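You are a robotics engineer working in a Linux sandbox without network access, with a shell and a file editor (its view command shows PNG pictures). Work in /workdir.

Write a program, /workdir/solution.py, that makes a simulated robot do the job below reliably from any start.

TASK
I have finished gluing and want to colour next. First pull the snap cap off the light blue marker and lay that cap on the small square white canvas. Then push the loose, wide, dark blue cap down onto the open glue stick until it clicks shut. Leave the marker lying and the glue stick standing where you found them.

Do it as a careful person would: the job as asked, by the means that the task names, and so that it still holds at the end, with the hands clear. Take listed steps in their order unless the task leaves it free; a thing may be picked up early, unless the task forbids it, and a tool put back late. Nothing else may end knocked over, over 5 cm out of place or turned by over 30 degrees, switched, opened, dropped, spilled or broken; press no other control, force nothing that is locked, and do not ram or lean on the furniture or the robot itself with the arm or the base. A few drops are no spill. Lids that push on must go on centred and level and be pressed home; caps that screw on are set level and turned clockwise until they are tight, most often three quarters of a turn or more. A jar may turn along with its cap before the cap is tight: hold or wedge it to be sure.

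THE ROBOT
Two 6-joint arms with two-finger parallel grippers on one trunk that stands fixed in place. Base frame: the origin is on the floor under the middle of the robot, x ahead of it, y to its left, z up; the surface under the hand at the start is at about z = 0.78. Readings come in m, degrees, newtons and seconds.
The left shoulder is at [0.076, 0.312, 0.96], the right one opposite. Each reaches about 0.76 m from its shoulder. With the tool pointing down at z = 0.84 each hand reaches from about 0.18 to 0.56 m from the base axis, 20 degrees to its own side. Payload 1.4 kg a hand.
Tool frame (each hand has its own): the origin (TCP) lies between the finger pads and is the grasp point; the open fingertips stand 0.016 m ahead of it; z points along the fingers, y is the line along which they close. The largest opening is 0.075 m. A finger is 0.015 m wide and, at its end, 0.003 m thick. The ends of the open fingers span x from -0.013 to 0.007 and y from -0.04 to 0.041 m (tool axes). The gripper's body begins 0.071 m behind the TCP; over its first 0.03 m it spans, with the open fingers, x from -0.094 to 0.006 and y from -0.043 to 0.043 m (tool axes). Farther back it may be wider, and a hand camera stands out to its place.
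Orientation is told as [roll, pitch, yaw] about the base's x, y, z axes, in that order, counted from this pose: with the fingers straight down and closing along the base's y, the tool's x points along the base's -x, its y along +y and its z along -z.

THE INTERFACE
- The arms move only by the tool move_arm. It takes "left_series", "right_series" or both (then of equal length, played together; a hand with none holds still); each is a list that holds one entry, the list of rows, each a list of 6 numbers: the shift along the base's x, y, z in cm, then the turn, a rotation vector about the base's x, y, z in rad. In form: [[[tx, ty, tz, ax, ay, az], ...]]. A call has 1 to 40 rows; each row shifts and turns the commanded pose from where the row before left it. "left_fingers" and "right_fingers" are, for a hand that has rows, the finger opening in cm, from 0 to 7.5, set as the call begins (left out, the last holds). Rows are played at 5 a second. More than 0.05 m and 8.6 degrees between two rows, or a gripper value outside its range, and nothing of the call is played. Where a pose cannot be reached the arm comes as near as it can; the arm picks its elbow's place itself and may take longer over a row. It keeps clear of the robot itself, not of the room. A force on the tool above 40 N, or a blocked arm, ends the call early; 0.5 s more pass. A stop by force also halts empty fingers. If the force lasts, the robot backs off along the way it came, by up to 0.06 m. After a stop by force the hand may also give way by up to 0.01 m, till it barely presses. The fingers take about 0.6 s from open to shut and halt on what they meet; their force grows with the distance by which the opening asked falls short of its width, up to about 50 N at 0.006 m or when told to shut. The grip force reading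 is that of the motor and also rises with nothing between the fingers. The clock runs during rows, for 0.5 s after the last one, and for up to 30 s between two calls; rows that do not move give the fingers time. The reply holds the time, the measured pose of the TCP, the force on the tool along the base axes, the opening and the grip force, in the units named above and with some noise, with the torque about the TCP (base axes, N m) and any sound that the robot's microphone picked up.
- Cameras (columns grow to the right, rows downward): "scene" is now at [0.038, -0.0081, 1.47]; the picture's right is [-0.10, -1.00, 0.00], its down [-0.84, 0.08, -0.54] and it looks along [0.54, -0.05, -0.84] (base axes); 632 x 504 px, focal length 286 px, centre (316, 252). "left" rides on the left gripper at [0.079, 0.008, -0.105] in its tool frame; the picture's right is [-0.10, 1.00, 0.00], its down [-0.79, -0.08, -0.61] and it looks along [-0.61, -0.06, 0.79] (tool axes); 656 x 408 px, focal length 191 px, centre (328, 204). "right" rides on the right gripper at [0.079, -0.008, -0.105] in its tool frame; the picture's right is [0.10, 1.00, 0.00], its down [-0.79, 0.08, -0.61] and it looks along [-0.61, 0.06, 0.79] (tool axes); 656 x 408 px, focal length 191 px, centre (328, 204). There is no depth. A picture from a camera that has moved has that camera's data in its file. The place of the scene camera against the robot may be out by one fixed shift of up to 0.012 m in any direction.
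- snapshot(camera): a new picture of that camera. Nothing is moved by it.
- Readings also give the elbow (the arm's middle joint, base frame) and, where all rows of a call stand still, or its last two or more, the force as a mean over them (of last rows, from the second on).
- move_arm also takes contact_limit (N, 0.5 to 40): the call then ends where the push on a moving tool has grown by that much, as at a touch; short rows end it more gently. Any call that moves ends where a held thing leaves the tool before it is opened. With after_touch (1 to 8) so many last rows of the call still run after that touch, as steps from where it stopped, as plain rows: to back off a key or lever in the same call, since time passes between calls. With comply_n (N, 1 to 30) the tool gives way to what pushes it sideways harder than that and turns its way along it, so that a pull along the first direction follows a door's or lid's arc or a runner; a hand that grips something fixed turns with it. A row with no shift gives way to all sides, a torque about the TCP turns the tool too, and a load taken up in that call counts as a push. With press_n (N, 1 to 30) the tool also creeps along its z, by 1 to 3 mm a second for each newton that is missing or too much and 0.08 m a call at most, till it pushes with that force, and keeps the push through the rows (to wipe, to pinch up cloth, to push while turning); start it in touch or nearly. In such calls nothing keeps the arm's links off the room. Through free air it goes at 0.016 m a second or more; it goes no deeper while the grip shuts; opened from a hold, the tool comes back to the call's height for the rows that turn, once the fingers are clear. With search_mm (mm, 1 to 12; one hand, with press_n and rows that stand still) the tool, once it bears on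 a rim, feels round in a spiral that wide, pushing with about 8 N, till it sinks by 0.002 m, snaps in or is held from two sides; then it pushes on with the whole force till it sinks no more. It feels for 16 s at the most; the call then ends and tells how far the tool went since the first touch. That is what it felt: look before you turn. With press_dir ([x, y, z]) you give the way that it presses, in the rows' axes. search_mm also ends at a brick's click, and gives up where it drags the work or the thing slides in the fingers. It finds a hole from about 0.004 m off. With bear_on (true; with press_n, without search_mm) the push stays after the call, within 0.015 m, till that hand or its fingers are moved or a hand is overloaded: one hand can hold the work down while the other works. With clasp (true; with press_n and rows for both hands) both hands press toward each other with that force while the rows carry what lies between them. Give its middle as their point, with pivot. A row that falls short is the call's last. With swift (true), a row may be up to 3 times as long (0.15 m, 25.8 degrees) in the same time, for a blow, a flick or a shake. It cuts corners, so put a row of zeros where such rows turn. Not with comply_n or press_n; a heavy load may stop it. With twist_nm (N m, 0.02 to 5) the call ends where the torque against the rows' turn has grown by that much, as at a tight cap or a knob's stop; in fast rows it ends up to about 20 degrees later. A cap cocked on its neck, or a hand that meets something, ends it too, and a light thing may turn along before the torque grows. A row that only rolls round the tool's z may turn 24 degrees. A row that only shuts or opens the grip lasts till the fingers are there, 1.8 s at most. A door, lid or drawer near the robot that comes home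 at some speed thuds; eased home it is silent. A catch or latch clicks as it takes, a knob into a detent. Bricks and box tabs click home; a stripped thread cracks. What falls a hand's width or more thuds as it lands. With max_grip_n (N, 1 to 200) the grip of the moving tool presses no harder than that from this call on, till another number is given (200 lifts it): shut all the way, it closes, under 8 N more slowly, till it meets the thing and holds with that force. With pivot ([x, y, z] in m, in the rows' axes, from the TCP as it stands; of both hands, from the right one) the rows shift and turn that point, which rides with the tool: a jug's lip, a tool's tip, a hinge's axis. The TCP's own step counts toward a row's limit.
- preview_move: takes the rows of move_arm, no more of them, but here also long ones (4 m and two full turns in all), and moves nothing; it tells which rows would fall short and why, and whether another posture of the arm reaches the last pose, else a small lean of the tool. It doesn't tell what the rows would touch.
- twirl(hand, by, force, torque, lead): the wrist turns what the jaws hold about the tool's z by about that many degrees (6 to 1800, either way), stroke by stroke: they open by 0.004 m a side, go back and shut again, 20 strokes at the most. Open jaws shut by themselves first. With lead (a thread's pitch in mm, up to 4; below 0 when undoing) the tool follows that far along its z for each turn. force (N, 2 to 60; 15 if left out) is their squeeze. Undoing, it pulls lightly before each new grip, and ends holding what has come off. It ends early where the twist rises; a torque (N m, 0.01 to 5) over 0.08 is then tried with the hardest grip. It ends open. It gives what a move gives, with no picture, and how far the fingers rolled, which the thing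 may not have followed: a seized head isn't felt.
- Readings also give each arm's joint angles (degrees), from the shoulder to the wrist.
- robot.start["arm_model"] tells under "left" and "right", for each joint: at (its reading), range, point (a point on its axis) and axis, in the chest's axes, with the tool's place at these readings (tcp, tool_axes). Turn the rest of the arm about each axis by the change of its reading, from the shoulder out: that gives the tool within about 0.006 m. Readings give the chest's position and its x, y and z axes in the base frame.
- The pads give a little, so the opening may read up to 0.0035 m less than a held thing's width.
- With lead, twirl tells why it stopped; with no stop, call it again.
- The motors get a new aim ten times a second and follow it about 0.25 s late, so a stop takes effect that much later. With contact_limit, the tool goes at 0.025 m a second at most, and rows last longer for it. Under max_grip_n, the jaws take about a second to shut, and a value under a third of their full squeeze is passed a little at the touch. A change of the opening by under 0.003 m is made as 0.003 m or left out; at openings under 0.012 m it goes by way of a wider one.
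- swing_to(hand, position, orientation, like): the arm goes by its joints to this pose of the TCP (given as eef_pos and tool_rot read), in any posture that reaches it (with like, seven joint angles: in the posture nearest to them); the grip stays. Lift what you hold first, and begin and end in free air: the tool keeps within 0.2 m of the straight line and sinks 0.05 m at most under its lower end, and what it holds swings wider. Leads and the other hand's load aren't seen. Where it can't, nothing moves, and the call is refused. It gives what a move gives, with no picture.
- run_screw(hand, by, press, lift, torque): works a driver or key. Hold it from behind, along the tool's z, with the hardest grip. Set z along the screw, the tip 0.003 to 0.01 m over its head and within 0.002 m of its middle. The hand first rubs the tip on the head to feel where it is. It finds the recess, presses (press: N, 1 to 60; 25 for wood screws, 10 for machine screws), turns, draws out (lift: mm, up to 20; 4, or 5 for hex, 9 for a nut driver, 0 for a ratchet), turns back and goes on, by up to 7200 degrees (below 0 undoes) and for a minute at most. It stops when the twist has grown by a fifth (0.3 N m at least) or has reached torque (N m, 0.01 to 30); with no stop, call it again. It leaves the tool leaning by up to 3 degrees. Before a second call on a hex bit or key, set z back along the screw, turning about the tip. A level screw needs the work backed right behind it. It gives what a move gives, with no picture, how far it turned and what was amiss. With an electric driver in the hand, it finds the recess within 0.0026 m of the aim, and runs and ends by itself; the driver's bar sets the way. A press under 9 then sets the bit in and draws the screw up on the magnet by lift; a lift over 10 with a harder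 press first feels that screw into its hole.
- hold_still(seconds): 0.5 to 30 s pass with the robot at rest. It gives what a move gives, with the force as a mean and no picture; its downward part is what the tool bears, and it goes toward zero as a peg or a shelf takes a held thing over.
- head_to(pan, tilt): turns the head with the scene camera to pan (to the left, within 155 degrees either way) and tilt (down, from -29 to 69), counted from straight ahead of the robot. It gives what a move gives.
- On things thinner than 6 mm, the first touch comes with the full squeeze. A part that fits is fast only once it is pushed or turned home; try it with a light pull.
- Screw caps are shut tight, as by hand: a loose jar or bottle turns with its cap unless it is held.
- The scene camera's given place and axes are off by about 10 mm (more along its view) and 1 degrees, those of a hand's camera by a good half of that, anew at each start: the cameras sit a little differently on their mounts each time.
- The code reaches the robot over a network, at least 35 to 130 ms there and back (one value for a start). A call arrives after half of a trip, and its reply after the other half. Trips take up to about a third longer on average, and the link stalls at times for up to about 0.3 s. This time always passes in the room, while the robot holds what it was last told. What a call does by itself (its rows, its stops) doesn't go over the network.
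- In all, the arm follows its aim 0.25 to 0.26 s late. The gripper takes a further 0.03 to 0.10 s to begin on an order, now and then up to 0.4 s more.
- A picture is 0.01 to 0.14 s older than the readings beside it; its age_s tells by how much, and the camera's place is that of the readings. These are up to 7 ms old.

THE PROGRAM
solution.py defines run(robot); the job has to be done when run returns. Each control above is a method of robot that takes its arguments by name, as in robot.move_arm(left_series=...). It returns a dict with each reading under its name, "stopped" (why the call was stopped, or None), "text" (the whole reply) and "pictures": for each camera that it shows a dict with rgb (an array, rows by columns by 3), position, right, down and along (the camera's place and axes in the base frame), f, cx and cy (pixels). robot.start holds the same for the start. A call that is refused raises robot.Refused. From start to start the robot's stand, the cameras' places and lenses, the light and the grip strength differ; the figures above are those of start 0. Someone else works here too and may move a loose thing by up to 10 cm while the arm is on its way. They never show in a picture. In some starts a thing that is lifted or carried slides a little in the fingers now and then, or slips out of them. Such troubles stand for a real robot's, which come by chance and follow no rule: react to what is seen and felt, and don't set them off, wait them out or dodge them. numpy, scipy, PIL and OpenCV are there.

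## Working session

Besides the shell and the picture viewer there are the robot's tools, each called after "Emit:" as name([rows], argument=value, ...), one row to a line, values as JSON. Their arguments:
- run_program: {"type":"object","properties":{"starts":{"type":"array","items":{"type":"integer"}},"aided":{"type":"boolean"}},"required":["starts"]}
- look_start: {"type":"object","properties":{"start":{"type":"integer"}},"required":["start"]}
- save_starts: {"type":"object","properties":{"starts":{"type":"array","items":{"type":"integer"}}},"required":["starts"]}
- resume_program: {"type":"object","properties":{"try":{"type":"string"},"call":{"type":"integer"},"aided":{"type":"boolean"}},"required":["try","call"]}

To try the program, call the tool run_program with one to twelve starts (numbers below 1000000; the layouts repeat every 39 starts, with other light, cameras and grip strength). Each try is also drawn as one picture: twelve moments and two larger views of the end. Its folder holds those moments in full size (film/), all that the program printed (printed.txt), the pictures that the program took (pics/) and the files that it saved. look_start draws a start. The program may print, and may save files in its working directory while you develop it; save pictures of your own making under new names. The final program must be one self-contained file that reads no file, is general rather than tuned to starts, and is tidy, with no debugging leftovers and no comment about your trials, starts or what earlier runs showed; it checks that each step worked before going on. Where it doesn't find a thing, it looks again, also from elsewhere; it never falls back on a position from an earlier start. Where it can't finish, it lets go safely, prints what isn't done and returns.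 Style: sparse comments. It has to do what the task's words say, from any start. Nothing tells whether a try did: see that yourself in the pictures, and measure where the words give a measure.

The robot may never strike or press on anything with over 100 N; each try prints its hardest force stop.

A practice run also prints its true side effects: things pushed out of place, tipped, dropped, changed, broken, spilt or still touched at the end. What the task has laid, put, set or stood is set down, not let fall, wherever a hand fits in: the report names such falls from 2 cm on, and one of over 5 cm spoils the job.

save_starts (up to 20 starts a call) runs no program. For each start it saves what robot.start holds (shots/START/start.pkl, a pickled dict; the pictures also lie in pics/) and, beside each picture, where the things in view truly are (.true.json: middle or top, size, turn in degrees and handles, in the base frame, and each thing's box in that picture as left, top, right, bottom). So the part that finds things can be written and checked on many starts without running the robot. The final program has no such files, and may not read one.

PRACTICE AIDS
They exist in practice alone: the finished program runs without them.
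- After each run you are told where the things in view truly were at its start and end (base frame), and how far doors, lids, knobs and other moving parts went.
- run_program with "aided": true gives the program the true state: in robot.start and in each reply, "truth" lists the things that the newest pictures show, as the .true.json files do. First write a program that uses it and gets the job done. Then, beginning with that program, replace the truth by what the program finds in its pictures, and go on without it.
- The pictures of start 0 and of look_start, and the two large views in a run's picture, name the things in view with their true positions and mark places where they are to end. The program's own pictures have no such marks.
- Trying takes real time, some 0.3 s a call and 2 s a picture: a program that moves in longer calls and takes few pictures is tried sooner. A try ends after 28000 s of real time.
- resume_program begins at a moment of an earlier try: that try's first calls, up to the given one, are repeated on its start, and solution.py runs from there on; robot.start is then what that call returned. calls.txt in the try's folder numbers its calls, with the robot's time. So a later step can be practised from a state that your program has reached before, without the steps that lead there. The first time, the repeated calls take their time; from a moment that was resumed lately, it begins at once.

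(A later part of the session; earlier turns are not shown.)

```bash
cd /workdir; sed -n 1,520p solution.py
```

```text
"""Uncap the marker, lay its cap on the canvas, then cap the glue stick.

The arms' readings are some degrees off, so every hand picture is fitted to the outlines of the
things in view. One filter keeps both the places of the things and the errors of arms and cameras.
"""
from collections import namedtuple
from itertools import cycle, product

import cv2
import numpy as np
from scipy import ndimage
from scipy.spatial import cKDTree
from scipy.spatial.transform import Rotation

TABLE = 0.78
EYE = np.eye(3)
UP = EYE[2]
DOWN = np.diag([-1.0, 1.0, -1.0])
HANDS = ("left", "right")

# Sizes, m.
CANVAS_HALF, CANVAS_HIGH = 0.063, 0.016
PEN_RADIUS, PEN_LENGTH, CAP_LENGTH = 0.0071, 0.1465, 0.034
LID_RADIUS, LID_HIGH = 0.01325, 0.0245
STICK_RADIUS, STICK_HIGH, STICK_NECK, STICK_SHOULDER = 0.0127, 0.0855, 0.0785, 0.07
TIP = np.array([0.006, 0.0017, 0.0155])
FINGER = np.array([[0.006, 0, 0.016], [-0.007, 0, 0.016], [0.006, 0.003, 0.016], [-0.007, 0.003, 0.016],
                   [-0.008, 0, -0.066], [-0.078, 0, -0.066], [-0.008, 0.024, -0.05], [-0.03, 0.034, -0.066],
                   [-0.07, 0.034, -0.066]])
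PALM = np.array(list(product((-0.094, 0.02), (-0.05, 0.05), (-0.071, -0.16))))
LENS = np.array(list(product((0.06, 0.098), (-0.028, 0.028), (-0.087, -0.13))))

# Colour weights by which the inside of an outline exceeds its outside.
BLUE, LILAC = np.array([-1.0, 0, 1]), np.array([0.3, -1, 0.7])
BRIGHT, DARK, EITHER = np.array([0.4, 0.4, 0.2]), np.array([-0.5, -0.5, 0]), np.zeros(3)

# Round things as sections along their own z: from, to, radius, colour, colours of the lower and upper rim.
SECTIONS = {
    "stick": [(0.001, 0.0099, 0.0125, DARK, BLUE, DARK), (0.0583, 0.067, STICK_RADIUS, DARK, DARK, DARK),
              (0.077, STICK_HIGH, 0.009, LILAC, LILAC, LILAC)],
    "lid": [(0.0, LID_HIGH, LID_RADIUS, BLUE, BLUE, BLUE)],
    "marker": [(0.0, PEN_LENGTH, PEN_RADIUS, BLUE, BLUE, BLUE)],
    "barrel": [(0.0, PEN_LENGTH - CAP_LENGTH, PEN_RADIUS, BLUE, BLUE, None)],
    "cap": [(0.0, CAP_LENGTH, PEN_RADIUS, BLUE, BLUE, BLUE)],
}
COLOUR = {"stick": "lilac", "lid": "navy", "marker": "sky", "barrel": "sky", "cap": "sky"}
RODS = ("marker", "barrel", "cap")
LENGTH = {"canvas": 0.0, **{name: sections[-1][1] for name, sections in SECTIONS.items()}}
RADIUS = {name: sections[0][2] for name, sections in SECTIONS.items()}

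Frame = namedtuple("Frame", "p R jac")


class Setback(Exception):
    """A step didn't work."""


def norm(v):
    return float(np.linalg.norm(v))


def unit(v):
    return v / max(norm(v), 1e-12)


def turn(vector):
    return cv2.Rodrigues(np.asarray(vector, float))[0]


def turn_between(start, end):
    return Rotation.from_matrix(end @ start.T).as_rotvec()


def swing(a, b):
    """The shortest turn from direction a to direction b."""
    axis = np.cross(a, b)
    return turn(unit(axis) * np.arctan2(norm(axis), a @ b))


def skew(v):
    return np.array([[0, -v[2], v[1]], [v[2], 0, -v[0]], [-v[1], v[0], 0]])


def attitude(yaw, lean, roll=0.0):
    """Tool axes with the fingers leaning from straight down toward the heading yaw (degrees)."""
    return Rotation.from_euler("xyz", [roll, -lean, yaw], degrees=True).as_matrix() @ DOWN


def heading(v):
    return float(np.degrees(np.arctan2(v[1], v[0])))


def level(degrees):
    return np.array([np.cos(np.radians(degrees)), np.sin(np.radians(degrees)), 0.0])


def lying(axis):
    axis = level(heading(axis))
    return np.column_stack([np.cross(UP, axis), UP, axis])


def fingers(width):
    return [(FINGER + [0, width / 2, 0]) * [1, sign, 1] for sign in (-1, 1)]


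def hand_points(p, R, width):
    """Points all over a hand at a pose."""
    shares = np.linspace(0, 1, 9)[:, None, None]
    points = []
    for part in fingers(width) + [PALM, LENS]:
        first, second = np.triu_indices(len(part), 1)
        points.append((part[first] * shares + part[second] * (1 - shares)).reshape(-1, 3))
    return p + np.vstack(points) @ R.T


def outline(name, eye):
    """Edge samples of a thing seen from eye (its own frame): point, tangent, outward, colour."""
    rows = []
    if name == "canvas":
        for out in (EYE[0], EYE[1], -EYE[0], -EYE[1]):
            near, along = eye @ out > CANVAS_HALF, np.cross(UP, out)
            middle = out * (CANVAS_HALF + (0.0005 if near else -0.0004)) + UP * CANVAS_HIGH
            rows += [np.r_[middle + along * s, along, out, BRIGHT if near else EITHER]
                     for s in np.linspace(-0.055, 0.055, 14)]
        return np.array(rows)
    toward = unit(eye * [1, 1, 0])
    across = np.cross(UP, toward)
    slim = name in RODS
    for low, high, radius, colour, low_rim, high_rim in SECTIONS[name]:
        graze = np.arccos(min(radius / max(norm(eye[:2]), 1e-6), 0.95))
        count = int(np.clip((high - low) / (0.0015 if name == "lid" else 0.003), 3, 20))
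        for angle in (graze, -graze):
            out = np.cos(angle) * toward + np.sin(angle) * across
            rows += [np.r_[out * radius + UP * z, UP, out, colour]
                     for z in np.linspace(low + 0.0015, high - 0.0015, count)]
        for z, sign, rim in ((low, -1, low_rim), (high, 1, high_rim)):
            if rim is None:
                continue
            face_shows = rim is not DARK and (eye[2] - z) * sign > 0 and (name != "stick" or sign > 0)
            middle, span = (np.pi, np.pi - graze) if face_shows else (0.0, graze)
            shares = np.linspace(-0.35, 0.35, 4) if slim else np.linspace(-0.8, 0.8, 14 if name == "lid" else 9)
            for angle in middle + span * shares:
                out = np.cos(angle) * toward + np.sin(angle) * across
                rows.append(np.r_[out * radius * (0.9 if slim else 1) + UP * z, np.cross(UP, out), UP * sign, rim])
    return np.array(rows)


class Picture:
    """A white-balanced picture with colour masks."""

    def __init__(self, shot):
        raw = shot["rgb"].astype(np.float32)
        self.frame = Frame(np.array(shot["position"], float),
                           np.array([shot["right"], shot["down"], shot["along"]], float).T, None)
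        self.f, self.centre = shot["f"], np.array([shot["cx"], shot["cy"]]) - 0.5
        self.size = np.array(raw.shape[1::-1])
        pixels = cv2.blur(raw, (3, 3))[::4, ::4].reshape(-1, 3)
        pixels = pixels[(pixels.min(1) > 45) & (pixels.max(1) < 248)]
        chroma = np.log(pixels[:, [0, 2]] / pixels[:, [1]])
        cast = np.median(chroma, 0)
        for width in (0.12, 0.08, 0.06, 0.06):
            near = np.linalg.norm(chroma - cast, axis=1) < width
            cast = chroma[near].mean(0) if near.any() else cast
        rgb = raw * np.exp([-cast[0], 0, -cast[1]]).astype(np.float32)
        clipped = np.clip((raw.min(2, keepdims=True) - 200) / 40, 0, 1)
        self.rgb = rgb * (1 - clipped) + clipped * rgb.mean(2, keepdims=True)
        r, g, b = cv2.split(cv2.GaussianBlur(self.rgb, (0, 0), 0.7))
        excess = b - np.minimum(r, g)
        strength, hue = excess / (b + 25), (g - r) / np.maximum(excess, 1)
        self.masks = {"sky": (strength > 0.2) & (hue > 0.36) & (hue < 0.95) & (b > 50),
                      "navy": (strength > 0.25) & (hue > -0.12) & (hue <= 0.36),
                      "lilac": (strength > 0.13) & (hue < -0.15) & (hue > -0.95) & (b > 70)}
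        self.grey = (r + g + b) / 3
        black = (self.grey < 0.42 * np.median(pixels)) & (strength < 0.15)
        self.black = cv2.morphologyEx(black.astype(np.uint8), cv2.MORPH_OPEN, np.ones((4, 4)))
        self.hidden = cv2.dilate(self.black, np.ones((5, 5)))

    def project(self, camera, points):
        local = (points - camera.p) @ camera.R
        return self.centre + self.f * local[..., :2] / np.maximum(local[..., 2:], 1e-3)

    def on_plane(self, camera, pixels, z):
        flat = (np.asarray(pixels, float) - self.centre) / self.f
        rays = np.concatenate([flat, np.ones_like(flat[..., :1])], -1) @ camera.R.T
        return camera.p + rays * (z - camera.p[2]) / np.minimum(rays[..., 2:], -1e-3)

    def shows(self, pixels):
        inside = ((pixels > 3) & (pixels < self.size - 4)).all(-1)
        at = np.clip(np.round(pixels), 0, self.size - 1).astype(int)
        return inside & (self.hidden[at[..., 1], at[..., 0]] == 0)

    def sample(self, image, pixels):
        pixels = np.clip(pixels, -1e4, 1e4).astype(np.float32)
        return cv2.remap(image, pixels[..., 0], pixels[..., 1], cv2.INTER_LINEAR, borderMode=cv2.BORDER_REPLICATE)

    def edges(self, camera, thing, rows, reach):
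        """Seeks each outline sample along its normal: found pixel, normal, in view, found."""
        points = thing.p + rows[:, :3] @ thing.R.T
        at = self.project(camera, points)
        along = self.project(camera, points + 1e-4 * rows[:, 3:6] @ thing.R.T) - at
        along /= np.linalg.norm(along, axis=1, keepdims=True) + 1e-12
        normal = along[:, ::-1] * [1, -1]
        outward = self.project(camera, points + 1e-4 * rows[:, 6:9] @ thing.R.T) - at
        normal *= np.where((normal * outward).sum(1, keepdims=True) < 0, -1, 1)
        steps = np.arange(-round(2 * reach) - 4, round(2 * reach) + 5) / 2
        line = at[:, None] + normal[:, None] * steps[:, None]
        profile = sum(self.sample(self.rgb, line + k * along[:, None]) for k in (-1, 0, 1)) / 3
        fall = -2 * ndimage.gaussian_filter1d(profile, 1.5, axis=1, order=1, mode="nearest")
        colour = rows[:, 9:]
        fall = np.where(colour.any(1)[:, None], np.einsum("nsk,nk->ns", fall, colour), np.abs(fall @ BRIGHT))
        score = fall * np.exp(-0.5 * (steps / (0.8 * reach)) ** 2)
        crease = (colour == BRIGHT).all(1)
        score[crease] = np.where(fall[crease] > 4, 100 - steps, score[crease])
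        score[:, 1:-1] *= (fall[:, 1:-1] >= fall[:, :-2]) & (fall[:, 1:-1] >= fall[:, 2:])
        row, best = np.arange(len(at)), score[:, 4:-4].argmax(1) + 4
        before, peak, after = (fall[row, best + k] for k in (-1, 0, 1))
        offset = steps[best] + 0.25 * np.clip((before - after) / np.minimum(before - 2 * peak + after, -1e-6), -1, 1)
        found = at + normal * offset[:, None]
        in_view = self.shows(at) & ((points - camera.p) @ camera.R[:, 2] > 0.02)
        return found, normal, in_view, in_view & self.shows(found) & (score[row, best] > 0) & (peak > 3)

    def fingertips(self):
        """Pixels of the two open fingertips, or None."""
        left, top, zoom = 225, 140, 4
        grey = cv2.resize(self.grey[top:250, left:431], None, fx=zoom, fy=zoom, interpolation=cv2.INTER_CUBIC)
        black = np.percentile(grey[-80:], 10)
        tips = []
        for first in (0, grey.shape[1] // 2):
            half = grey[:, first:first + grey.shape[1] // 2]
            limit = (black + np.percentile(half[:160], 25)) / 2
            for _ in range(2):
                mask = cv2.morphologyEx((half < limit).astype(np.uint8), cv2.MORPH_OPEN, np.ones((5, 5)))
                labels = cv2.connectedComponents(mask)[1]
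                foot = labels[-30:][labels[-30:] > 0]
                if not foot.size:
                    return None
                ys, xs = np.nonzero(labels == np.bincount(foot).argmax())
                x, y = xs[ys < ys.min() + 8].mean(), ys.min()
                if y < 20 or np.ptp(xs[ys < y + 12]) > 9 * zoom:
                    return None
                around = half[y - 20:y + 40, max(int(x) - 24, 0):int(x) + 24]
                limit = (np.percentile(around, 8) + np.median(around[:12])) / 2
            tips.append([(x + first + 0.5) / zoom - 0.5 + left, y / zoom - 0.5 + top])
        return np.array(tips)

    def blobs(self, colour):
        count, labels, stats, _ = cv2.connectedComponentsWithStats(self.masks[colour].astype(np.uint8))
        return [np.argwhere(labels == k)[:, ::-1].astype(float) for k in range(1, count) if stats[k, 4] >= 6]

    def candidates(self, camera, name, near, radius, floor=TABLE):
        """Poses at rest, within radius of near, at which the picture shows the whole thing."""
        if name == "canvas":
            return self.squares(camera, near, radius)
        low, high, thick = SECTIONS[name][-1][:3]
        found = []
        for blob in self.blobs(COLOUR[name]):
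            if name in RODS:
                points = self.on_plane(camera, blob, max(near[2], TABLE + thick))
                middle = points.mean(0)
                if norm(middle - near) > radius + high:
                    continue
                axis = np.linalg.svd(points - middle, full_matrices=False)[2][0]
                ends = np.percentile((points - middle) @ axis, [0.5, 99.5])
                if not 0.8 * high < ends[1] - ends[0] < 1.2 * high + 0.025:
                    continue
                middle = middle + axis * ends.mean()
                pose = Frame(middle - axis * high / 2, lying(axis), None)
            else:
                middle = self.on_plane(camera, blob.mean(0), floor + (low + high) / 2)
                pose = Frame(np.r_[middle[:2], floor], EYE, None)
            ring = [level(a) * thick + UP * z for a in range(0, 360, 30) for z in (low, high)]
            hull = cv2.convexHull(self.project(camera, pose.p + np.array(ring) @ pose.R.T).astype(np.float32))
            ratio = len(blob) / max(cv2.contourArea(hull), 1)
            if 0.4 < ratio < 2.3 and norm((middle - near)[:2]) < radius:
                found.append((abs(np.log(ratio)) + 4 * norm((middle - near)[:2]), pose))
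        return [pose for _, pose in sorted(found, key=lambda entry: entry[0])]

    def squares(self, camera, near, radius):
        """Seeks a plain bright square of the canvas's size in a top view of its plane."""
        cell = 0.002
        ticks = np.arange(-radius - 0.11, radius + 0.11, cell)
        grid = np.stack([*np.meshgrid(near[0] + ticks, near[1] + ticks, indexing="ij"),
                         np.full((len(ticks),) * 2, TABLE + CANVAS_HIGH)], -1)
        pixels = self.project(camera, grid)
        valid = self.shows(pixels) & ((grid - camera.p) @ camera.R[:, 2] > 0.02)
        top = np.log(self.sample(self.grey, pixels) + 10)
        rough = np.minimum(np.abs(top - cv2.GaussianBlur(top, (0, 0), 3)), 0.05)
        u, v = np.meshgrid(*[np.arange(-53, 54) * cell] * 2, indexing="ij")

        def mean(image, where):
            return cv2.filter2D(image.astype(np.float32), -1, (where / where.sum()).astype(np.float32))

        best = (0.13, None)
        for yaw in range(-45, 45, 5):
            c, s, _ = level(yaw)
            a, b = c * u + s * v, c * v - s * u
            inner = np.maximum(np.abs(a), np.abs(b)) < CANVAS_HALF - 0.012
            face, surround = mean(top, inner), []
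            for out, along in ((a, b), (-a, b), (b, a), (-b, a)):
                side, beyond = np.abs(along) < CANVAS_HALF - 0.008, out - CANVAS_HALF
                inside, outside = side & (np.abs(beyond + 0.006) < 0.005), side & (np.abs(beyond - 0.006) < 0.005)
                face = np.minimum(face, mean(top, inside))
                surround.append(np.where(mean(valid, inside | outside) > 0.7, mean(top, outside), np.inf))
            steps = face - np.array(surround)
            score = np.min(steps, 0) + 0.2 * np.mean(steps, 0) - 4 * mean(rough, inner)
            score[np.linalg.norm(grid[..., :2] - near[:2], axis=2) > radius] = -1
            at = np.unravel_index(score.argmax(), score.shape)
            if score[at] > best[0]:
                best = (score[at], Frame(np.r_[grid[at][:2], TABLE], turn(UP * np.radians(yaw)), None))
        return [best[1]] if best[1] else []


class Arm:
    """Kinematics and last readings of one arm, and how far its soft joints trail their aim."""

    STIFFNESS = np.array([80.0, 80, 80, 10, 10, 10])
    TRAIL = np.radians([[-0.18, -0.8, -0.7, -0.3, -0.25, -0.25], [0.18, 0.65, 0.4, 0.4, 0.25, 0.25]])

    def __init__(self, start, name):
        model = start["arm_model"][name]
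        axes, chest = np.array(start["chest axes"]).T, np.array(start["chest position"])
        self.name = name
        self.used = [k for k, (low, high) in enumerate(model["range"]) if high > low]
        self.zero, self.limits = np.radians(model["at"])[self.used], np.radians(model["range"])[self.used]
        self.points = np.array(model["point"])[self.used] @ axes.T + chest
        self.axes = np.array([unit(axes @ model["axis"][k]) for k in self.used])
        self.home = chest + axes @ model["tcp"], axes @ np.array(model["tool_axes"]).T
        self.q, self.play = self.zero, np.zeros(6)
        self.read(start)
        self.aim, self.trail, self.sense = (self.p, self.R), self.TRAIL.copy(), np.zeros(6)
        lens = Picture(start["pictures"][name]).frame
        self.lens = self.R.T @ (lens.p - self.p), self.R.T @ lens.R

    def read(self, reply):
        q = np.radians(reply[self.name + "_joint angles"])[self.used]
        slack = np.radians([0.16, 0.03, 0.03, 0.04, 0.06, 0.07])
        self.play, self.q = np.clip(self.play - (q - self.q), -slack, slack), q
        self.p = np.array(reply[self.name + "_eef_pos"], float)
        self.R = Rotation.from_euler("xyz", reply[self.name + "_tool_rot"], degrees=True).as_matrix() @ DOWN
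        self.width = reply[self.name + "_gripper_width"]
        self.force = np.array(reply[self.name + "_contact_force"], float)
        self.basis = self.error_basis(q)

    def forward(self, q):
        R, t, axes, points = EYE, np.zeros(3), [], []
        for axis, point, angle in zip(self.axes, self.points, q - self.zero):
            axes.append(R @ axis)
            points.append(R @ point + t)
            step = turn(axis * angle)
            t, R = t + R @ (point - step @ point), R @ step
        p = R @ self.home[0] + t
        return p, R @ self.home[1], np.vstack([np.cross(axes, p - np.array(points)).T, np.transpose(axes)])

    def solve(self, p, R, margin=4.0):
        """Joint angles nearest to a pose, and whether they reach it."""
        low, high = self.limits[:, 0] + np.radians(margin), self.limits[:, 1] - np.radians(margin)
        low[2] = max(low[2], np.radians(20 + 6.5 * margin))
        q, weight = np.clip(self.zero, low, high), np.array([1, 1, 1, 0.2, 0.2, 0.2])
        for _ in range(40):
            at, axes, jac = self.forward(q)
            miss, jac = np.r_[p - at, turn_between(axes, R)] * weight, jac * weight[:, None]
            if norm(miss) < 3e-4:
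                return q, True
            step = np.linalg.solve(jac.T @ jac + 2e-4 * np.eye(6), jac.T @ miss)
            q = np.clip(q + step * min(1, 0.4 / np.abs(step).max()), low, high)
        return q, False

    def joint_way(self, p, R, q):
        """Joint steps, reckoned at posture q, from the present reading to a pose."""
        jac = self.forward(q)[2]
        return np.linalg.solve(jac.T @ jac + 1e-6 * np.eye(6), jac.T @ np.r_[p - self.p, turn_between(self.R, R)])

    def bent(self, p, R, bend, q):
        """A pose at posture q with the joints turned further by bend."""
        (at, axes, _), (ahead, turned, _) = self.forward(q), self.forward(q + bend)
        return p + ahead - at, turned @ axes.T @ R

    def aim_for(self, p, R):
        """The aim that brings the reading to a pose against the joints' friction."""
        q = self.solve(p, R, margin=0)[0]
        way = self.joint_way(p, R, q)
        self.sense = np.sign(way) * (np.abs(way) > np.radians([0.05, 0.25, 0.15, 0.15, 0.1, 0.2]))
        kept = np.clip(self.joint_way(*self.aim, self.q), *self.trail)
        return self.bent(p, R, np.choose(self.sense.astype(int) + 1, [self.trail[0], kept, self.trail[1]]), q)

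    def learn_trail(self):
        lead, span = self.joint_way(*self.aim, self.q), np.radians(0.4)
        moved = np.array([self.sense < 0, self.sense > 0])
        self.trail += 0.5 * moved * (np.clip(lead, self.TRAIL - span, self.TRAIL + span) - self.trail)
        # More than friction explains means that the aim isn't where it was reckoned to be.
        plausible = np.clip(lead, self.TRAIL[0] - 2 * span, self.TRAIL[1] + 2 * span)
        if (plausible != lead).any():
            self.aim = self.bent(self.p, self.R, plausible, self.q)

    def error_basis(self, q):
        """Twist of the tool for each error: joint zeros, shift and turn of the shoulder, slop."""
        p, _, jac = self.forward(q)
        return np.hstack([jac, np.block([[EYE, -skew(p - self.points[0])], [0 * EYE, EYE]]), np.eye(6)])


class World:
    """Iterated Kalman filter over the errors of arms and hand cameras and the poses of the things."""

    ARM = np.r_[np.radians([0.8, 1.2, 1.2, 3, 2, 2.5]), 0.012, 0.006, 0.005, np.radians([0.6, 0.6, 0.3])]
    SLOP = np.r_[[0.0013] * 3, np.radians([0.22] * 3)]
    STANDING = np.array([0.03, 0.03, 1e-4, 0.002, 0.002, 0.15])
    LYING = np.array([0.03, 2e-4, 0.03, 0.002, 0.15, 1e-3])
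    PERCHED = np.array([0.002, 0.002, 0.005, 0.08, 0.08, 1e-3])

    def __init__(self, start):
        self.arms = {hand: Arm(start, hand) for hand in HANDS}
        sizes = [(hand + part, size) for hand in HANDS for part, size in (("", 18), (" lens", 6))]
        self.slots, count = {}, 0
        for name, size in sizes + [(name, 6) for name in ("canvas", *SECTIONS)]:
            self.slots[name], count = slice(count, count + size), count + size
        self.x, self.P = np.zeros(count), np.eye(count)
        self.things = {}
        for hand in HANDS:
            self.reset(hand, np.r_[self.ARM, self.SLOP])
            self.reset(hand + " lens", np.r_[[0.01] * 3, np.radians([0.5] * 3)])

    def state(self):
        return self.x.copy(), self.P.copy(), dict(self.things)

    def restore(self, state):
        self.x, self.P, self.things = (part.copy() for part in state)

    def reset(self, name, spread):
        slot = self.slots[name]
        self.x[slot], self.P[slot], self.P[:, slot] = 0, 0, 0
        self.P[slot, slot] = np.diag(np.square(spread))

    def loosen(self, name, spread):
        self.P[self.slots[name], self.slots[name]] += np.diag(np.square(spread))

    def read(self, reply):
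        for hand, arm in self.arms.items():
            p, R = arm.p, arm.R
            arm.read(reply)
            way = norm(arm.p - p) + 0.15 * norm(turn_between(R, arm.R))
            keep, slop = np.exp(-way / 0.08), slice(self.slots[hand].stop - 6, self.slots[hand].stop)
            self.x[slop] *= keep
            self.P[slop] *= keep
            self.P[:, slop] *= keep
            self.P[slop, slop] += np.diag(self.SLOP ** 2) * (1 - keep ** 2)

    def put(self, name, p, R, spread, hand=None):
        """Sets a thing's pose anew, in the room or riding in a hand."""
        if hand:
            tool = self.tool(hand)
            p, R = tool.R.T @ (p - tool.p), tool.R.T @ R
        self.things[name] = (hand, np.array(p, float), R)
        self.reset(name, spread)

    def rest(self, name, pose):
        """Sets a thing roughly at a pose, on the table, the canvas or the stick."""
        if name == "lid" and self.over_stick(pose.p):
            self.put(name, self.thing("stick").p + UP * (STICK_SHOULDER + 0.004), EYE, self.PERCHED)
            return
        rod = name in RODS
        p = np.r_[pose.p[:2], TABLE + rod * PEN_RADIUS]
        R, spread = (lying(pose.R[:, 2]), self.LYING) if rod else (pose.R, self.STANDING)
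        if name != "canvas" and "canvas" in self.things:
            share = self.over_canvas(p + np.outer(np.linspace(0, LENGTH[name], 9), R[:, 2]), 0.01).mean()
            if share:
                p[2] += CANVAS_HIGH * share
                spread = spread + ([0, 0.008, 0, 0.08, 0, 0] if rod else [0, 0, 0.008, 0, 0, 0])
        self.put(name, p, R, spread)

    def over_stick(self, point):
        if "stick" not in self.things:
            return False
        offset = point - self.thing("stick").p
        return norm(offset[:2]) < 0.012 and offset[2] > STICK_SHOULDER - 0.01

    def over_canvas(self, points, margin):
        canvas = self.thing("canvas")
        return np.abs((points - canvas.p) @ canvas.R)[..., :2].max(-1) < CANVAS_HALF + margin

    def tool(self, hand):
        arm, jac = self.arms[hand], np.zeros((6, len(self.x)))
        jac[:, self.slots[hand]] = arm.basis
        twist = jac @ self.x + arm.basis[:, :6] @ arm.play
        return Frame(arm.p + twist[:3], turn(twist[3:]) @ arm.R, jac)

    def attached(self, parent, p, R, name):
        slot, axes = self.slots[name], parent.R @ R
        offset, jac = parent.R @ p + axes @ self.x[slot][:3], parent.jac.copy()
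        jac[:3] -= skew(offset) @ jac[3:]
        jac[:, slot] += np.kron(np.eye(2), axes)
        return Frame(parent.p + offset, axes @ turn(self.x[slot][3:]), jac)

    def camera(self, hand):
        return self.attached(self.tool(hand), *self.arms[hand].lens, hand + " lens")

    def thing(self, name):
        hand, p, R = self.things[name]
        parent = self.tool(hand) if hand else Frame(np.zeros(3), EYE, np.zeros((6, len(self.x))))
        return self.attached(parent, p, R, name)

    def middle(self, name):
        pose = self.thing(name)
        return pose.p + pose.R[:, 2] * LENGTH[name] / 2

    def load(self, hand):
        return next((name for name, entry in self.things.items() if entry[0] == hand), None)

    def hand_over(self, name, spread, hand=None):
        self.put(name, *self.thing(name)[:2], spread, hand)

    def gap(self, points, skip=()):
        """How far points stay from the things on the table."""
        gaps = [1.0]
        for name in set(self.things) - set(skip):
            thing = self.thing(name)
            if self.things[name][0]:
                continue
            if name == "canvas":
                local = (points - thing.p) @ thing.R
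                beside = np.abs(local[:, :2]).max(1) - CANVAS_HALF
```

```bash
cd /workdir; python3 -c "
s=[7000+i*70001 for i in range(12)]
print([(x,x%39,x%39%4) for x in s])
s=[11111,22223,33337,44449,55561,66673,177785,288897,399909,511021,622133,733245]
print([(x,x%39,x%39%4) for x in s])"; sed -n 520,1000p solution.py
```

```text
[(7000, 19, 3), (77001, 15, 3), (147002, 11, 3), (217003, 7, 3), (287004, 3, 3), (357005, 38, 2), (427006, 34, 2), (497007, 30, 2), (567008, 26, 2), (637009, 22, 2), (707010, 18, 2), (777011, 14, 2)]
[(11111, 35, 3), (22223, 32, 0), (33337, 31, 3), (44449, 28, 0), (55561, 25, 1), (66673, 22, 2), (177785, 23, 3), (288897, 24, 0), (399909, 3, 3), (511021, 4, 0), (622133, 5, 1), (733245, 6, 2)]
                beside = np.abs(local[:, :2]).max(1) - CANVAS_HALF
                gaps.append(beside[local[:, 2] < CANVAS_HIGH - 0.003].min(initial=1))
                continue
            radius, axis = RADIUS[name], thing.R[:, 2] * LENGTH[name]
            away = (points - thing.p)[:, :2]
            along = np.clip(away @ axis[:2] / max(axis[:2] @ axis[:2], 1e-9), 0, 1)
            beside = np.linalg.norm(away - np.outer(along, axis[:2]), axis=1) - radius
            top = thing.p[2] + max(axis[2], 0) + radius * norm(unit(axis)[:2])
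            gaps.append(np.maximum(beside, points[:, 2] - top).min())
        return min(gaps)

    def reading_for(self, hand, p, R):
        """What the arm reads when its tool truly has this pose."""
        arm, errors = self.arms[hand], self.x[self.slots[hand]].copy()
        errors[12:] *= np.exp(-norm(p - self.tool(hand).p) / 0.08)
        read = p, R
        for _ in range(2):
            basis = arm.error_basis(arm.solve(*read, margin=0)[0])
            twist = basis @ errors + basis[:, :6] @ arm.play
            read = p - twist[:3], turn(-twist[3:]) @ R
        return read

    def residuals(self, picture, camera, body, local, pixels, normals):
        """Misfits along the normals of a body's points against pixels, and their derivatives."""
        points = body.p + local @ body.R.T
        seen = (points - camera.p) @ camera.R
        depth = np.maximum(seen[:, 2:], 0.01)
        slope = np.c_[normals, -(normals * seen[:, :2]).sum(1, keepdims=True) / depth] * picture.f / depth
        slope = slope @ camera.R.T
        jac = (np.c_[slope, np.cross(points - body.p, slope)] @ body.jac
               - np.c_[slope, np.cross(points - camera.p, slope)] @ camera.jac)
        return ((picture.project(camera, points) - pixels) * normals).sum(1), jac

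    def pins(self, picture, hand, body, local, pixels):
        return self.residuals(picture, self.camera(hand), body, np.repeat(local, 2, 0), np.repeat(pixels, 2, 0),
                              np.tile(np.eye(2), (len(local), 1)))

    def step(self, prior, terms):
        """One Gauss-Newton step from weighted terms; returns the covariance that they leave."""
        misfit, jac = np.concatenate([t[0] for t in terms]), np.vstack([t[1] for t in terms])
        covariance = np.linalg.solve(np.eye(len(self.x)) + self.P @ jac.T @ jac, self.P)
        self.x = prior + covariance @ jac.T @ (jac @ (self.x - prior) - misfit)
        return (covariance + covariance.T) / 2

    def fit_fingertips(self, hand, pixels, picture):
        half = self.arms[hand].width / 2 + TIP[1]
        local, prior = np.array([[TIP[0], -half, TIP[2]], [TIP[0], half, TIP[2]]]), self.x.copy()
        for _ in range(4):
            misfit, jac = self.pins(picture, hand, self.tool(hand), local, pixels)
            covariance = self.step(prior, [(misfit / 0.4, jac / 0.4)])
        change = (self.x - prior)[self.slots[hand + " lens"]]
        spread = np.sqrt(np.diag(self.P)[self.slots[hand + " lens"]])
        if np.abs(misfit).max() > 1 or (np.abs(change) > 4 * spread).any():
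            self.x = prior
            return False
        self.P = covariance
        return True

    def hide_fingers(self, hand, picture):
        camera = self.camera(hand)
        for other, arm in self.arms.items():
            tool = self.tool(other)
            for finger in fingers(arm.width):
                points = tool.p + finger @ tool.R.T
                if ((points - camera.p) @ camera.R[:, 2]).min() > 0.01:
                    hull = cv2.convexHull(np.round(picture.project(camera, points)).astype(np.int32))
                    cv2.fillConvexPoly(picture.hidden, hull, 1)
                    cv2.polylines(picture.hidden, [hull], True, 1, 2)

    def anchors(self, name):
        if name == "canvas":
            return np.array([level(a) * CANVAS_HALF * 2 ** 0.5 + UP * CANVAS_HIGH for a in range(45, 360, 90)])
        low, high = SECTIONS[name][-1][:2]
        return np.outer([low, high] if name in RODS else [(low + high) / 2], UP)

    def matched(self, name, pose):
        """Of the poses that look the same, the one nearest to what is known, else to pointing ahead."""
        known = self.thing(name).R if name in self.things else lying(EYE[0])
        if name == "canvas":
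            quarters = round((heading(known[:, 0]) - heading(pose.R[:, 0])) / 90)
            return Frame(pose.p, turn(UP * quarters * np.pi / 2) @ pose.R, None)
        if known[:, 2] @ pose.R[:, 2] < 0 and name in RODS:
            return Frame(pose.p + pose.R[:, 2] * LENGTH[name], lying(-pose.R[:, 2]), None)
        return pose

    def sight(self, hand, picture, name, pose):
        """Pixels that pin a thing found at pose; if it isn't where it was, it is set anew."""
        camera, local = self.camera(hand), self.anchors(name)
        pixels = picture.project(camera, pose.p + local @ pose.R.T)
        noise = 2 + (0.005 if len(local) > 1 else 0.003) * picture.f / norm(pose.p - camera.p)
        misfit, jac = self.pins(picture, hand, self.thing(name), local, pixels)
        if misfit @ np.linalg.solve(jac @ self.P @ jac.T + noise ** 2 * np.eye(len(jac)), misfit) > 6:
            self.rest(name, pose)
        return local, pixels, noise

    def covered(self, name, eye, points):
        """Which points of a thing lie in or behind another thing."""
        hidden = np.zeros(len(points), bool)
        for other in set(self.things) - {name, "canvas"}:
            body, (_, high, radius) = self.thing(other), SECTIONS[other][-1][:3]
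            radius, high = (STICK_RADIUS, STICK_SHOULDER - 0.002) if other == "stick" else (radius, high)
            start, rays = (eye - body.p) @ body.R, (points - eye) @ body.R
            flat = np.maximum((rays[:, :2] ** 2).sum(1), 1e-12)
            nearest = -(rays[:, :2] @ start[:2]) / flat
            chord = nearest ** 2 - (start[:2] @ start[:2] - (radius + 0.001) ** 2) / flat
            half = np.sqrt(np.maximum(chord, 0))
            ends = np.sort((np.array([[-0.001], [high + 0.001]]) - start[2]) / (rays[:, 2] + 1e-12), 0)
            hidden |= np.maximum(nearest - half, ends[0]).clip(0) < np.minimum(nearest + half, ends[1]).clip(None, 1)
        return hidden

    def edge_term(self, hand, picture, name, reach):
        camera, body = self.camera(hand), self.thing(name)
        rows = outline(name, body.R.T @ (camera.p - body.p))
        pixels, normals, in_view, found = picture.edges(camera, body, rows, reach)
        bare = ~self.covered(name, camera.p, body.p + rows[:, :3] @ body.R.T)
        in_view, found = in_view & bare, found & bare
        misfit, jac = self.residuals(picture, camera, body, rows[found, :3], pixels[found], normals[found])
        weight = 1 / np.sqrt(1 + (misfit / (0.3 * reach)) ** 2) / (0.35 * reach)
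        # Blur swells or shrinks a whole outline: that part of the misfit counts less.
        total = max(weight @ weight, 1e-9)
        damp = (1 - 1 / np.sqrt(1 + 0.2 ** 2 * total)) / total
        whiten = (np.eye(len(weight)) - damp * np.outer(weight, weight)) * weight
        return (whiten @ misfit, whiten @ jac), np.abs(misfit), in_view.sum()

    def blur_of(self, hand, picture, name, covariance):
        """How uncertain a thing's place in the picture is, in pixels."""
        local = self.anchors(name)
        jac = self.pins(picture, hand, self.thing(name), local, np.zeros((len(local), 2)))[1]
        return float(np.sqrt(np.median(np.diag(jac @ covariance @ jac.T))))

    def fit(self, hand, picture, found):
        """Fits the outlines, leaving out things that disagree; returns how well each of the others fits."""
        before, names = self.state(), list(self.things)
        while True:
            self.restore(before)
            pinned = {name: self.sight(hand, picture, name, found[name]) for name in names if name in found}
            prior, covariance = self.x.copy(), self.P
            for _ in range(3 if pinned else 0):
                covariance = self.step(prior, [
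                    [part / noise for part in self.pins(picture, hand, self.thing(name), local, pixels)]
                    for name, (local, pixels, noise) in pinned.items()])
            tally, widest = {}, {}
            for reach in (10, 8, 6, 5, 4, 3, 2.5, 2, 2, 2):
                for name in set(names) - set(widest):
                    blur = self.blur_of(hand, picture, name, covariance)
                    if name in pinned or blur < 6:
                        widest[name] = 4 + 2 * blur
                terms = []
                for name in widest:
                    term, *tally[name] = self.edge_term(hand, picture, name, min(reach, widest[name]))
                    terms.append(term)
                covariance = self.step(prior, terms) if terms else covariance
            share = {name: (misfit < 1).sum() / in_view if (misfit < 1).sum() >= 14 else 0
                     for name, (misfit, in_view) in tally.items() if in_view or name in pinned}
            if min(share.values(), default=1) > 0.55:
                self.P = covariance
                return {name: np.exp(-2 * tally[name][0] ** 2).sum() for name in share}
            worst = min(share, key=share.get)
            names = [name for name in names if name != worst and share.get(name, 1) > 0.1]

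    def search(self, picture, camera, name, near, radius):
        """The likeliest pose of a thing in a picture that no other thing accounts for, or None."""
        if name == "lid" and "stick" in self.things:
            foot = self.thing("stick").p
            top = foot + UP * (STICK_SHOULDER + 0.004)
            perched = picture.candidates(camera, name, top, 0.03, top[2])
            if perched and not picture.candidates(camera, "stick", foot, 0.03):
                return Frame(top, EYE, None)
        for pose in picture.candidates(camera, name, near, radius):
            if name == "canvas" or not self.covered(name, camera.p, pose.p + pose.R.T[2:] * LENGTH[name] / 2)[0]:
                return self.matched(name, pose)
        return None

    def slide(self, name, angle):
        """Supposes that a held thing has swung by about that angle between the pads, and shifted a little."""
        hand, p, R = self.things[name]
        pad, spin, slot = UP * 0.011, turn([0, np.radians(angle), 0]), self.slots[name]
        self.things[name] = hand, pad + spin @ (p - pad), spin @ R
        ways = np.kron(np.eye(2), R.T) @ np.array([np.r_[0.003, 0, 0, 0, 0, 0], np.r_[0, 0, 0.003, 0, 0, 0],
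                                                   0.08 * np.r_[np.cross(EYE[1], p - pad), EYE[1]]]).T
        self.P[slot, slot] += ways @ ways.T

    def observe(self, hand, picture, load=None):
        """Fits a hand picture, searching it for things that have been moved and for a load that has slid."""
        self.hide_fingers(hand, picture)
        before = self.state()
        seen, camera = self.fit(hand, picture, {}), self.camera(hand)
        found = {name: self.search(picture, camera, name, self.middle(name), 0.15)
                 for name, entry in self.things.items() if name not in seen and not entry[0]}
        found = {name: pose for name, pose in found.items() if pose}
        if found:
            self.restore(before)
            seen = self.fit(hand, picture, found)
        best = (1.15 * seen.get(load, 0), seen, self.state())
        for angle in (0, 7, -7, 14, -14) if load else ():
            self.restore(before)
            self.slide(load, angle)
            seen = self.fit(hand, picture, found)
            if seen.get(load, 0) > best[0]:
                best = (seen[load], seen, self.state())
        self.restore(best[2])
        return set(best[1])


class Hands:
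    """Moving, looking, taking and setting down."""

    CLEAR = TABLE + 0.135
    HELD = np.array([0.002, 0.002, 0.002, 0.03, 0.03, 1e-3])

    def __init__(self, robot):
        self.robot = robot
        self.world = World(robot.start)
        self.arms = self.world.arms
        self.tips = {hand: [] for hand in HANDS}
        self.lost = set()
        self.heard = ""
        for hand in HANDS:
            self.calibrate(hand, Picture(robot.start["pictures"][hand]))

    def steer(self, goals, speed=0.15, rest=1, opening=None, **options):
        """Leads the arms' aims to their goals, easing in and out."""
        ways = {hand: np.r_[p - self.arms[hand].aim[0], turn_between(self.arms[hand].aim[1], R)]
                for hand, (p, R) in goals.items()}
        length = max(max(norm(way[:3]), 0.25 * norm(way[3:])) for way in ways.values())
        count = int(np.clip(np.ceil(7.5 * length / speed), 1, 40 - rest))
        shares = np.diff(1 - np.cos(np.linspace(0, np.pi, count + 1))) / 2
        for hand, way in ways.items():
            rows = np.outer(np.r_[shares, np.zeros(rest)], way * [100, 100, 100, 1, 1, 1])
            options[hand + "_series"] = [rows.tolist()]
            if opening is not None:
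                options[hand + "_fingers"] = 100 * opening
        reply = self.robot.move_arm(**options)
        self.world.read(reply)
        self.heard += "".join(line for line in reply["text"].splitlines() if line.startswith("heard"))
        for hand, goal in goals.items():
            arm = self.arms[hand]
            short = hand + " hand out of reach" in reply["text"] and norm(arm.p - goal[0]) > 0.02
            arm.aim = (arm.p, arm.R) if reply["stopped"] or short else goal
        self.check_holds()
        if reply["stopped"]:
            raise Setback("a move was stopped: %s" % reply["stopped"])

    def check_holds(self):
        for hand in HANDS:
            name = self.world.load(hand)
            if name and self.arms[hand].width < 1.2 * RADIUS[name]:
                self.world.rest(name, self.world.thing(name))
                self.lose(name, "slipped out")

    def lose(self, name, how):
        if not self.holder(name):
            self.lost.add(name)
        raise Setback("the %s %s" % (name, how))

    def go(self, hand, p, R, free=True, **options):
        arm = self.arms[hand]
        self.steer({hand: arm.aim_for(*self.world.reading_for(hand, p, R))}, **options)
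        if free:
            arm.learn_trail()

    def settle(self, hand, p, R):
        """Works off what friction leaves between the tool and a pose."""
        for _ in range(4):
            if norm((p - self.world.tool(hand).p) * [1, 1, 0.7]) < 0.0015:
                break
            self.go(hand, p, R, speed=0.02)

    def relax(self, hand):
        """Takes the strain off an arm where it stands."""
        arm = self.arms[hand]
        self.steer({hand: arm.bent(arm.p + UP * 0.002, arm.R, arm.trail.mean(0), arm.q)}, speed=0.03)

    def grip(self, hand, width, **options):
        self.steer({hand: self.arms[hand].aim}, opening=width, rest=6 if width == 0 else 3, **options)

    def rise(self, hand, z, **options):
        tool = self.world.tool(hand)
        if tool.p[2] < z - 0.008:
            self.go(hand, np.r_[tool.p[:2], z], tool.R, **options)

    def travel(self, hand, p, R, **options):
        """Goes to a pose over the top of what stands on the table."""
        self.rise(hand, self.CLEAR, rest=0)
        arm, tool = self.arms[hand], self.world.tool(hand)
        if norm(turn_between(tool.R, R)) > 2:
            # The shortest way round may run the wrist into its stop.
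            self.go(hand, tool.p, arm.forward((arm.q + arm.solve(p, R)[0]) / 2)[1], rest=0)
        if p[2] < self.CLEAR - 0.01:
            self.go(hand, np.r_[p[:2], self.CLEAR], R, rest=0, **options)
        self.go(hand, p, R, **options)

    def convey(self, hand, p, R):
        """Carries a load to a pose, low down unless something stands in the way."""
        tool = self.world.tool(hand)
        way = turn_between(tool.R, R)
        gap = min(self.world.gap(self.bulk(hand, tool.p + share * (p - tool.p), turn(share * way) @ tool.R))
                  for share in np.linspace(0.2, 0.9, 8))
        (self.go if gap > 0.015 else self.travel)(hand, p, R, speed=0.1)

    def park(self, *hands):
        places = {hand: np.array([0.23, 0.36 if hand == "left" else -0.34, 0.99]) for hand in hands}
        away = [hand for hand in hands if norm(self.arms[hand].p - places[hand]) > 0.03 and not self.world.load(hand)]
        for hand in away:
            self.rise(hand, self.CLEAR, rest=0, speed=0.1)
        if away:
            self.steer({hand: (places[hand], attitude(0, 10)) for hand in away}, opening=0.075)

    def reachable(self, hand, *poses, margin=4.0):
        return all(self.arms[hand].solve(*self.world.reading_for(hand, p, R), margin)[1] for p, R in poses)

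    def bulk(self, hand, p, R, width=None):
        """Points all over a hand at a pose and along what it holds."""
        points, name = hand_points(p, R, width or self.arms[hand].width), self.world.load(hand)
        if name:
            _, start, axes = self.world.things[name]
            line = start + np.outer(np.linspace(0, LENGTH[name], 9), axes[:, 2])
            points = np.vstack([points, p + line @ R.T - UP * RADIUS[name] * (name in RODS)])
        return points

    def room(self, hand, p, R, width=None, skip=()):
        """How far a hand at a pose stays from the things on the table and from the other hand."""
        points, other = self.bulk(hand, p, R, width), HANDS[hand == "left"]
        neighbour = cKDTree(hand_points(*self.world.tool(other)[:2], self.arms[other].width))
        return min(self.world.gap(points, skip), neighbour.query(points, distance_upper_bound=0.05)[0].min() - 0.01)

    @staticmethod
    def roomiest(options, what):
        """Of (room, choice) in order of preference, the first with ample room, else the best."""
        best = (0.002, None)
        for option in options:
            best = max(best, option, key=lambda entry: entry[0])
            if best[0] > 0.012:
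                break
        if best[1] is None:
            raise Setback("no room or reach to " + what)
        return best[1]

    def shoot(self, camera):
        return Picture(self.robot.snapshot(camera=camera)["pictures"][camera])

    def calibrate(self, hand, picture):
        """Places a hand's camera by the fingertips, once two pictures agree on them."""
        if self.tips[hand] is None or self.arms[hand].width < 0.073:
            return
        pixels = picture.fingertips()
        if pixels is None:
            return
        for earlier in self.tips[hand]:
            if np.abs(pixels - earlier).max() < 1 and self.world.fit_fingertips(hand, (pixels + earlier) / 2, picture):
                self.tips[hand] = None
                return
        self.tips[hand].append(pixels)

    def look(self, hand, load=None):
        """Takes a hand picture into account; returns the things that it confirms."""
        picture = self.shoot(hand)
        self.calibrate(hand, picture)
        seen = self.world.observe(hand, picture, load)
        self.lost -= seen
        return seen

    def views(self):
        """Pictures of the table with their cameras' poses: from the head, then from the free hands."""
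        self.park(*HANDS)
        for pan, tilt in ((3, 53), (-20, 58), (25, 58)):
            self.world.read(self.robot.head_to(pan=pan, tilt=tilt))
            picture = self.shoot("scene")
            yield picture, picture.frame
        for hand, y in (("right", -0.2), ("left", 0.25), ("right", 0.0), ("left", 0.1)):
            if not self.world.load(hand):
                self.travel(hand, *self.vantage(hand, np.array([0.45, y, TABLE]), 0.27))
                view = self.shoot(hand), self.world.camera(hand)
                self.park(hand)
                yield view

    def locate(self, *names):
        """Finds those of the things whose places aren't known."""
        world = self.world
        missing = [name for name in names if name in self.lost or name not in world.things]
        for picture, camera in self.views() if missing else ():
            for name in list(missing):
                near = world.middle(name) if name in world.things else np.array([0.45, 0.05, TABLE])
                pose = world.search(picture, camera, name, np.r_[near[:2], TABLE], 0.38)
                if pose:
                    world.rest(name, pose)
                    self.lost.discard(name)
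                    missing.remove(name)
            if not missing:
                return
        if missing:
            raise Setback("can't see the " + ", ".join(missing))

    def vantage(self, hand, point, height, swerve=0.0):
        """A pose from which the hand's camera sees a point clear of the fingers."""
        arm = self.arms[hand]
        for lean in range(8, 57, 6):
            R = attitude(0.7 * heading(point - arm.points[0]) + swerve, lean)
            ray = R @ arm.lens[1] @ [0, -0.46, 1]
            p = point + ray * height / ray[2] - R @ arm.lens[0]
            p[2] = max(p[2], self.CLEAR - 0.01)
            if self.reachable(hand, (p, R)):
                return p, R
        raise Setback("no view within reach")

    def survey(self, hand):
        """Lets an arm learn its errors from the canvas."""
        good = 0
        for height, swerve in ((0.24, 0), (0.2, -20), (0.22, 20), (0.27, 0), (0.25, -35)):
            self.travel(hand, *self.vantage(hand, self.world.middle("canvas"), height, swerve))
            good += "canvas" in self.look(hand)
            if good >= 2 and self.tips[hand] is None:
                return
        self.lose("canvas", "doesn't give the %s hand its bearings" % hand)

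    def pinch(self, name, station, yaw, lean):
        """Tool pose that holds a thing station along its axis, the fingertips a little lower."""
        thing, R = self.world.thing(name), attitude(yaw, lean)
        sag, bite = 0.016 * -R[2, 2] + 0.006 * abs(R[2, 0]), 0.0093 if self.holder(name) else 0.0058
        return thing.p + thing.R[:, 2] * station - R[:, 2] * (sag - bite) / -R[2, 2], R

    def approach(self, hand, name, pose, opening):
        """Brings the open fingers round a thing, checking at each stage that it is still there."""
        for rise in (0.085, 0.03, 0.008, 0):
            p, R = pose()
            if rise > 0.05:
                self.travel(hand, p + UP * rise, R, opening=opening)
            else:
                self.go(hand, p + UP * rise, R, speed=0.05)
            if rise == 0:
                self.settle(hand, p, R)
            sure = rise < 0.01 or self.holder(name) and self.check_load(name)
            if name not in self.look(hand) and not sure:
                self.lose(name, "isn't where it was")
            if norm(pose()[0] - p) > (0.02 if rise > 0.05 else 0.006):
                return False
        return True

    def clasp(self, name, plan):
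        """Shuts a hand on a thing; plan gives the hand, a function for its pose, and the opening."""
        self.locate(name)
        for _ in range(4):
            hand, pose, opening = plan()
            self.park(HANDS[hand == "left"])
            if self.approach(hand, name, pose, opening):
                self.grip(hand, 0, max_grip_n=30 if name == "lid" else 200)
                if abs(self.arms[hand].width + 0.0005 - 2 * RADIUS[name]) > 0.004:
                    raise Setback("the fingers missed the " + name)
                return hand
        raise Setback("the %s keeps moving" % name)

    def take(self, name, plan):
        hand = self.clasp(name, plan)
        self.world.hand_over(name, self.HELD, hand)

    def holder(self, name):
        return self.world.things[name][0]

    def carry(self, name, station, point, axis, grasp=None):
        """Tool pose that brings a held thing's station to point and its own z along axis."""
        (p, R), thing = grasp or self.world.tool(self.holder(name))[:2], self.world.thing(name)
        spin = turn(UP * np.radians(heading(axis) - heading(thing.R[:, 2]))) if abs(axis[2]) < 0.5 else EYE
        spin = swing(spin @ thing.R[:, 2], axis) @ spin
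        return point + spin @ (p - thing.p - thing.R[:, 2] * station), spin @ R

    def check_load(self, name):
        """Sees how a held thing now sits in the fingers."""
        self.world.loosen(name, self.HELD)
        return name in self.look(self.holder(name), name if name in ("marker", "barrel") else None)

    def lift(self, name, height):
        self.rise(self.holder(name), TABLE + height, speed=0.06)
        self.check_load(name)

    def release(self, name, play):
        hand = self.holder(name)
        self.relax(hand)
        self.world.hand_over(name, 2 * self.HELD)
        self.grip(hand, 2 * (RADIUS[name] + play))

    def lay(self, name, point, axis):
```

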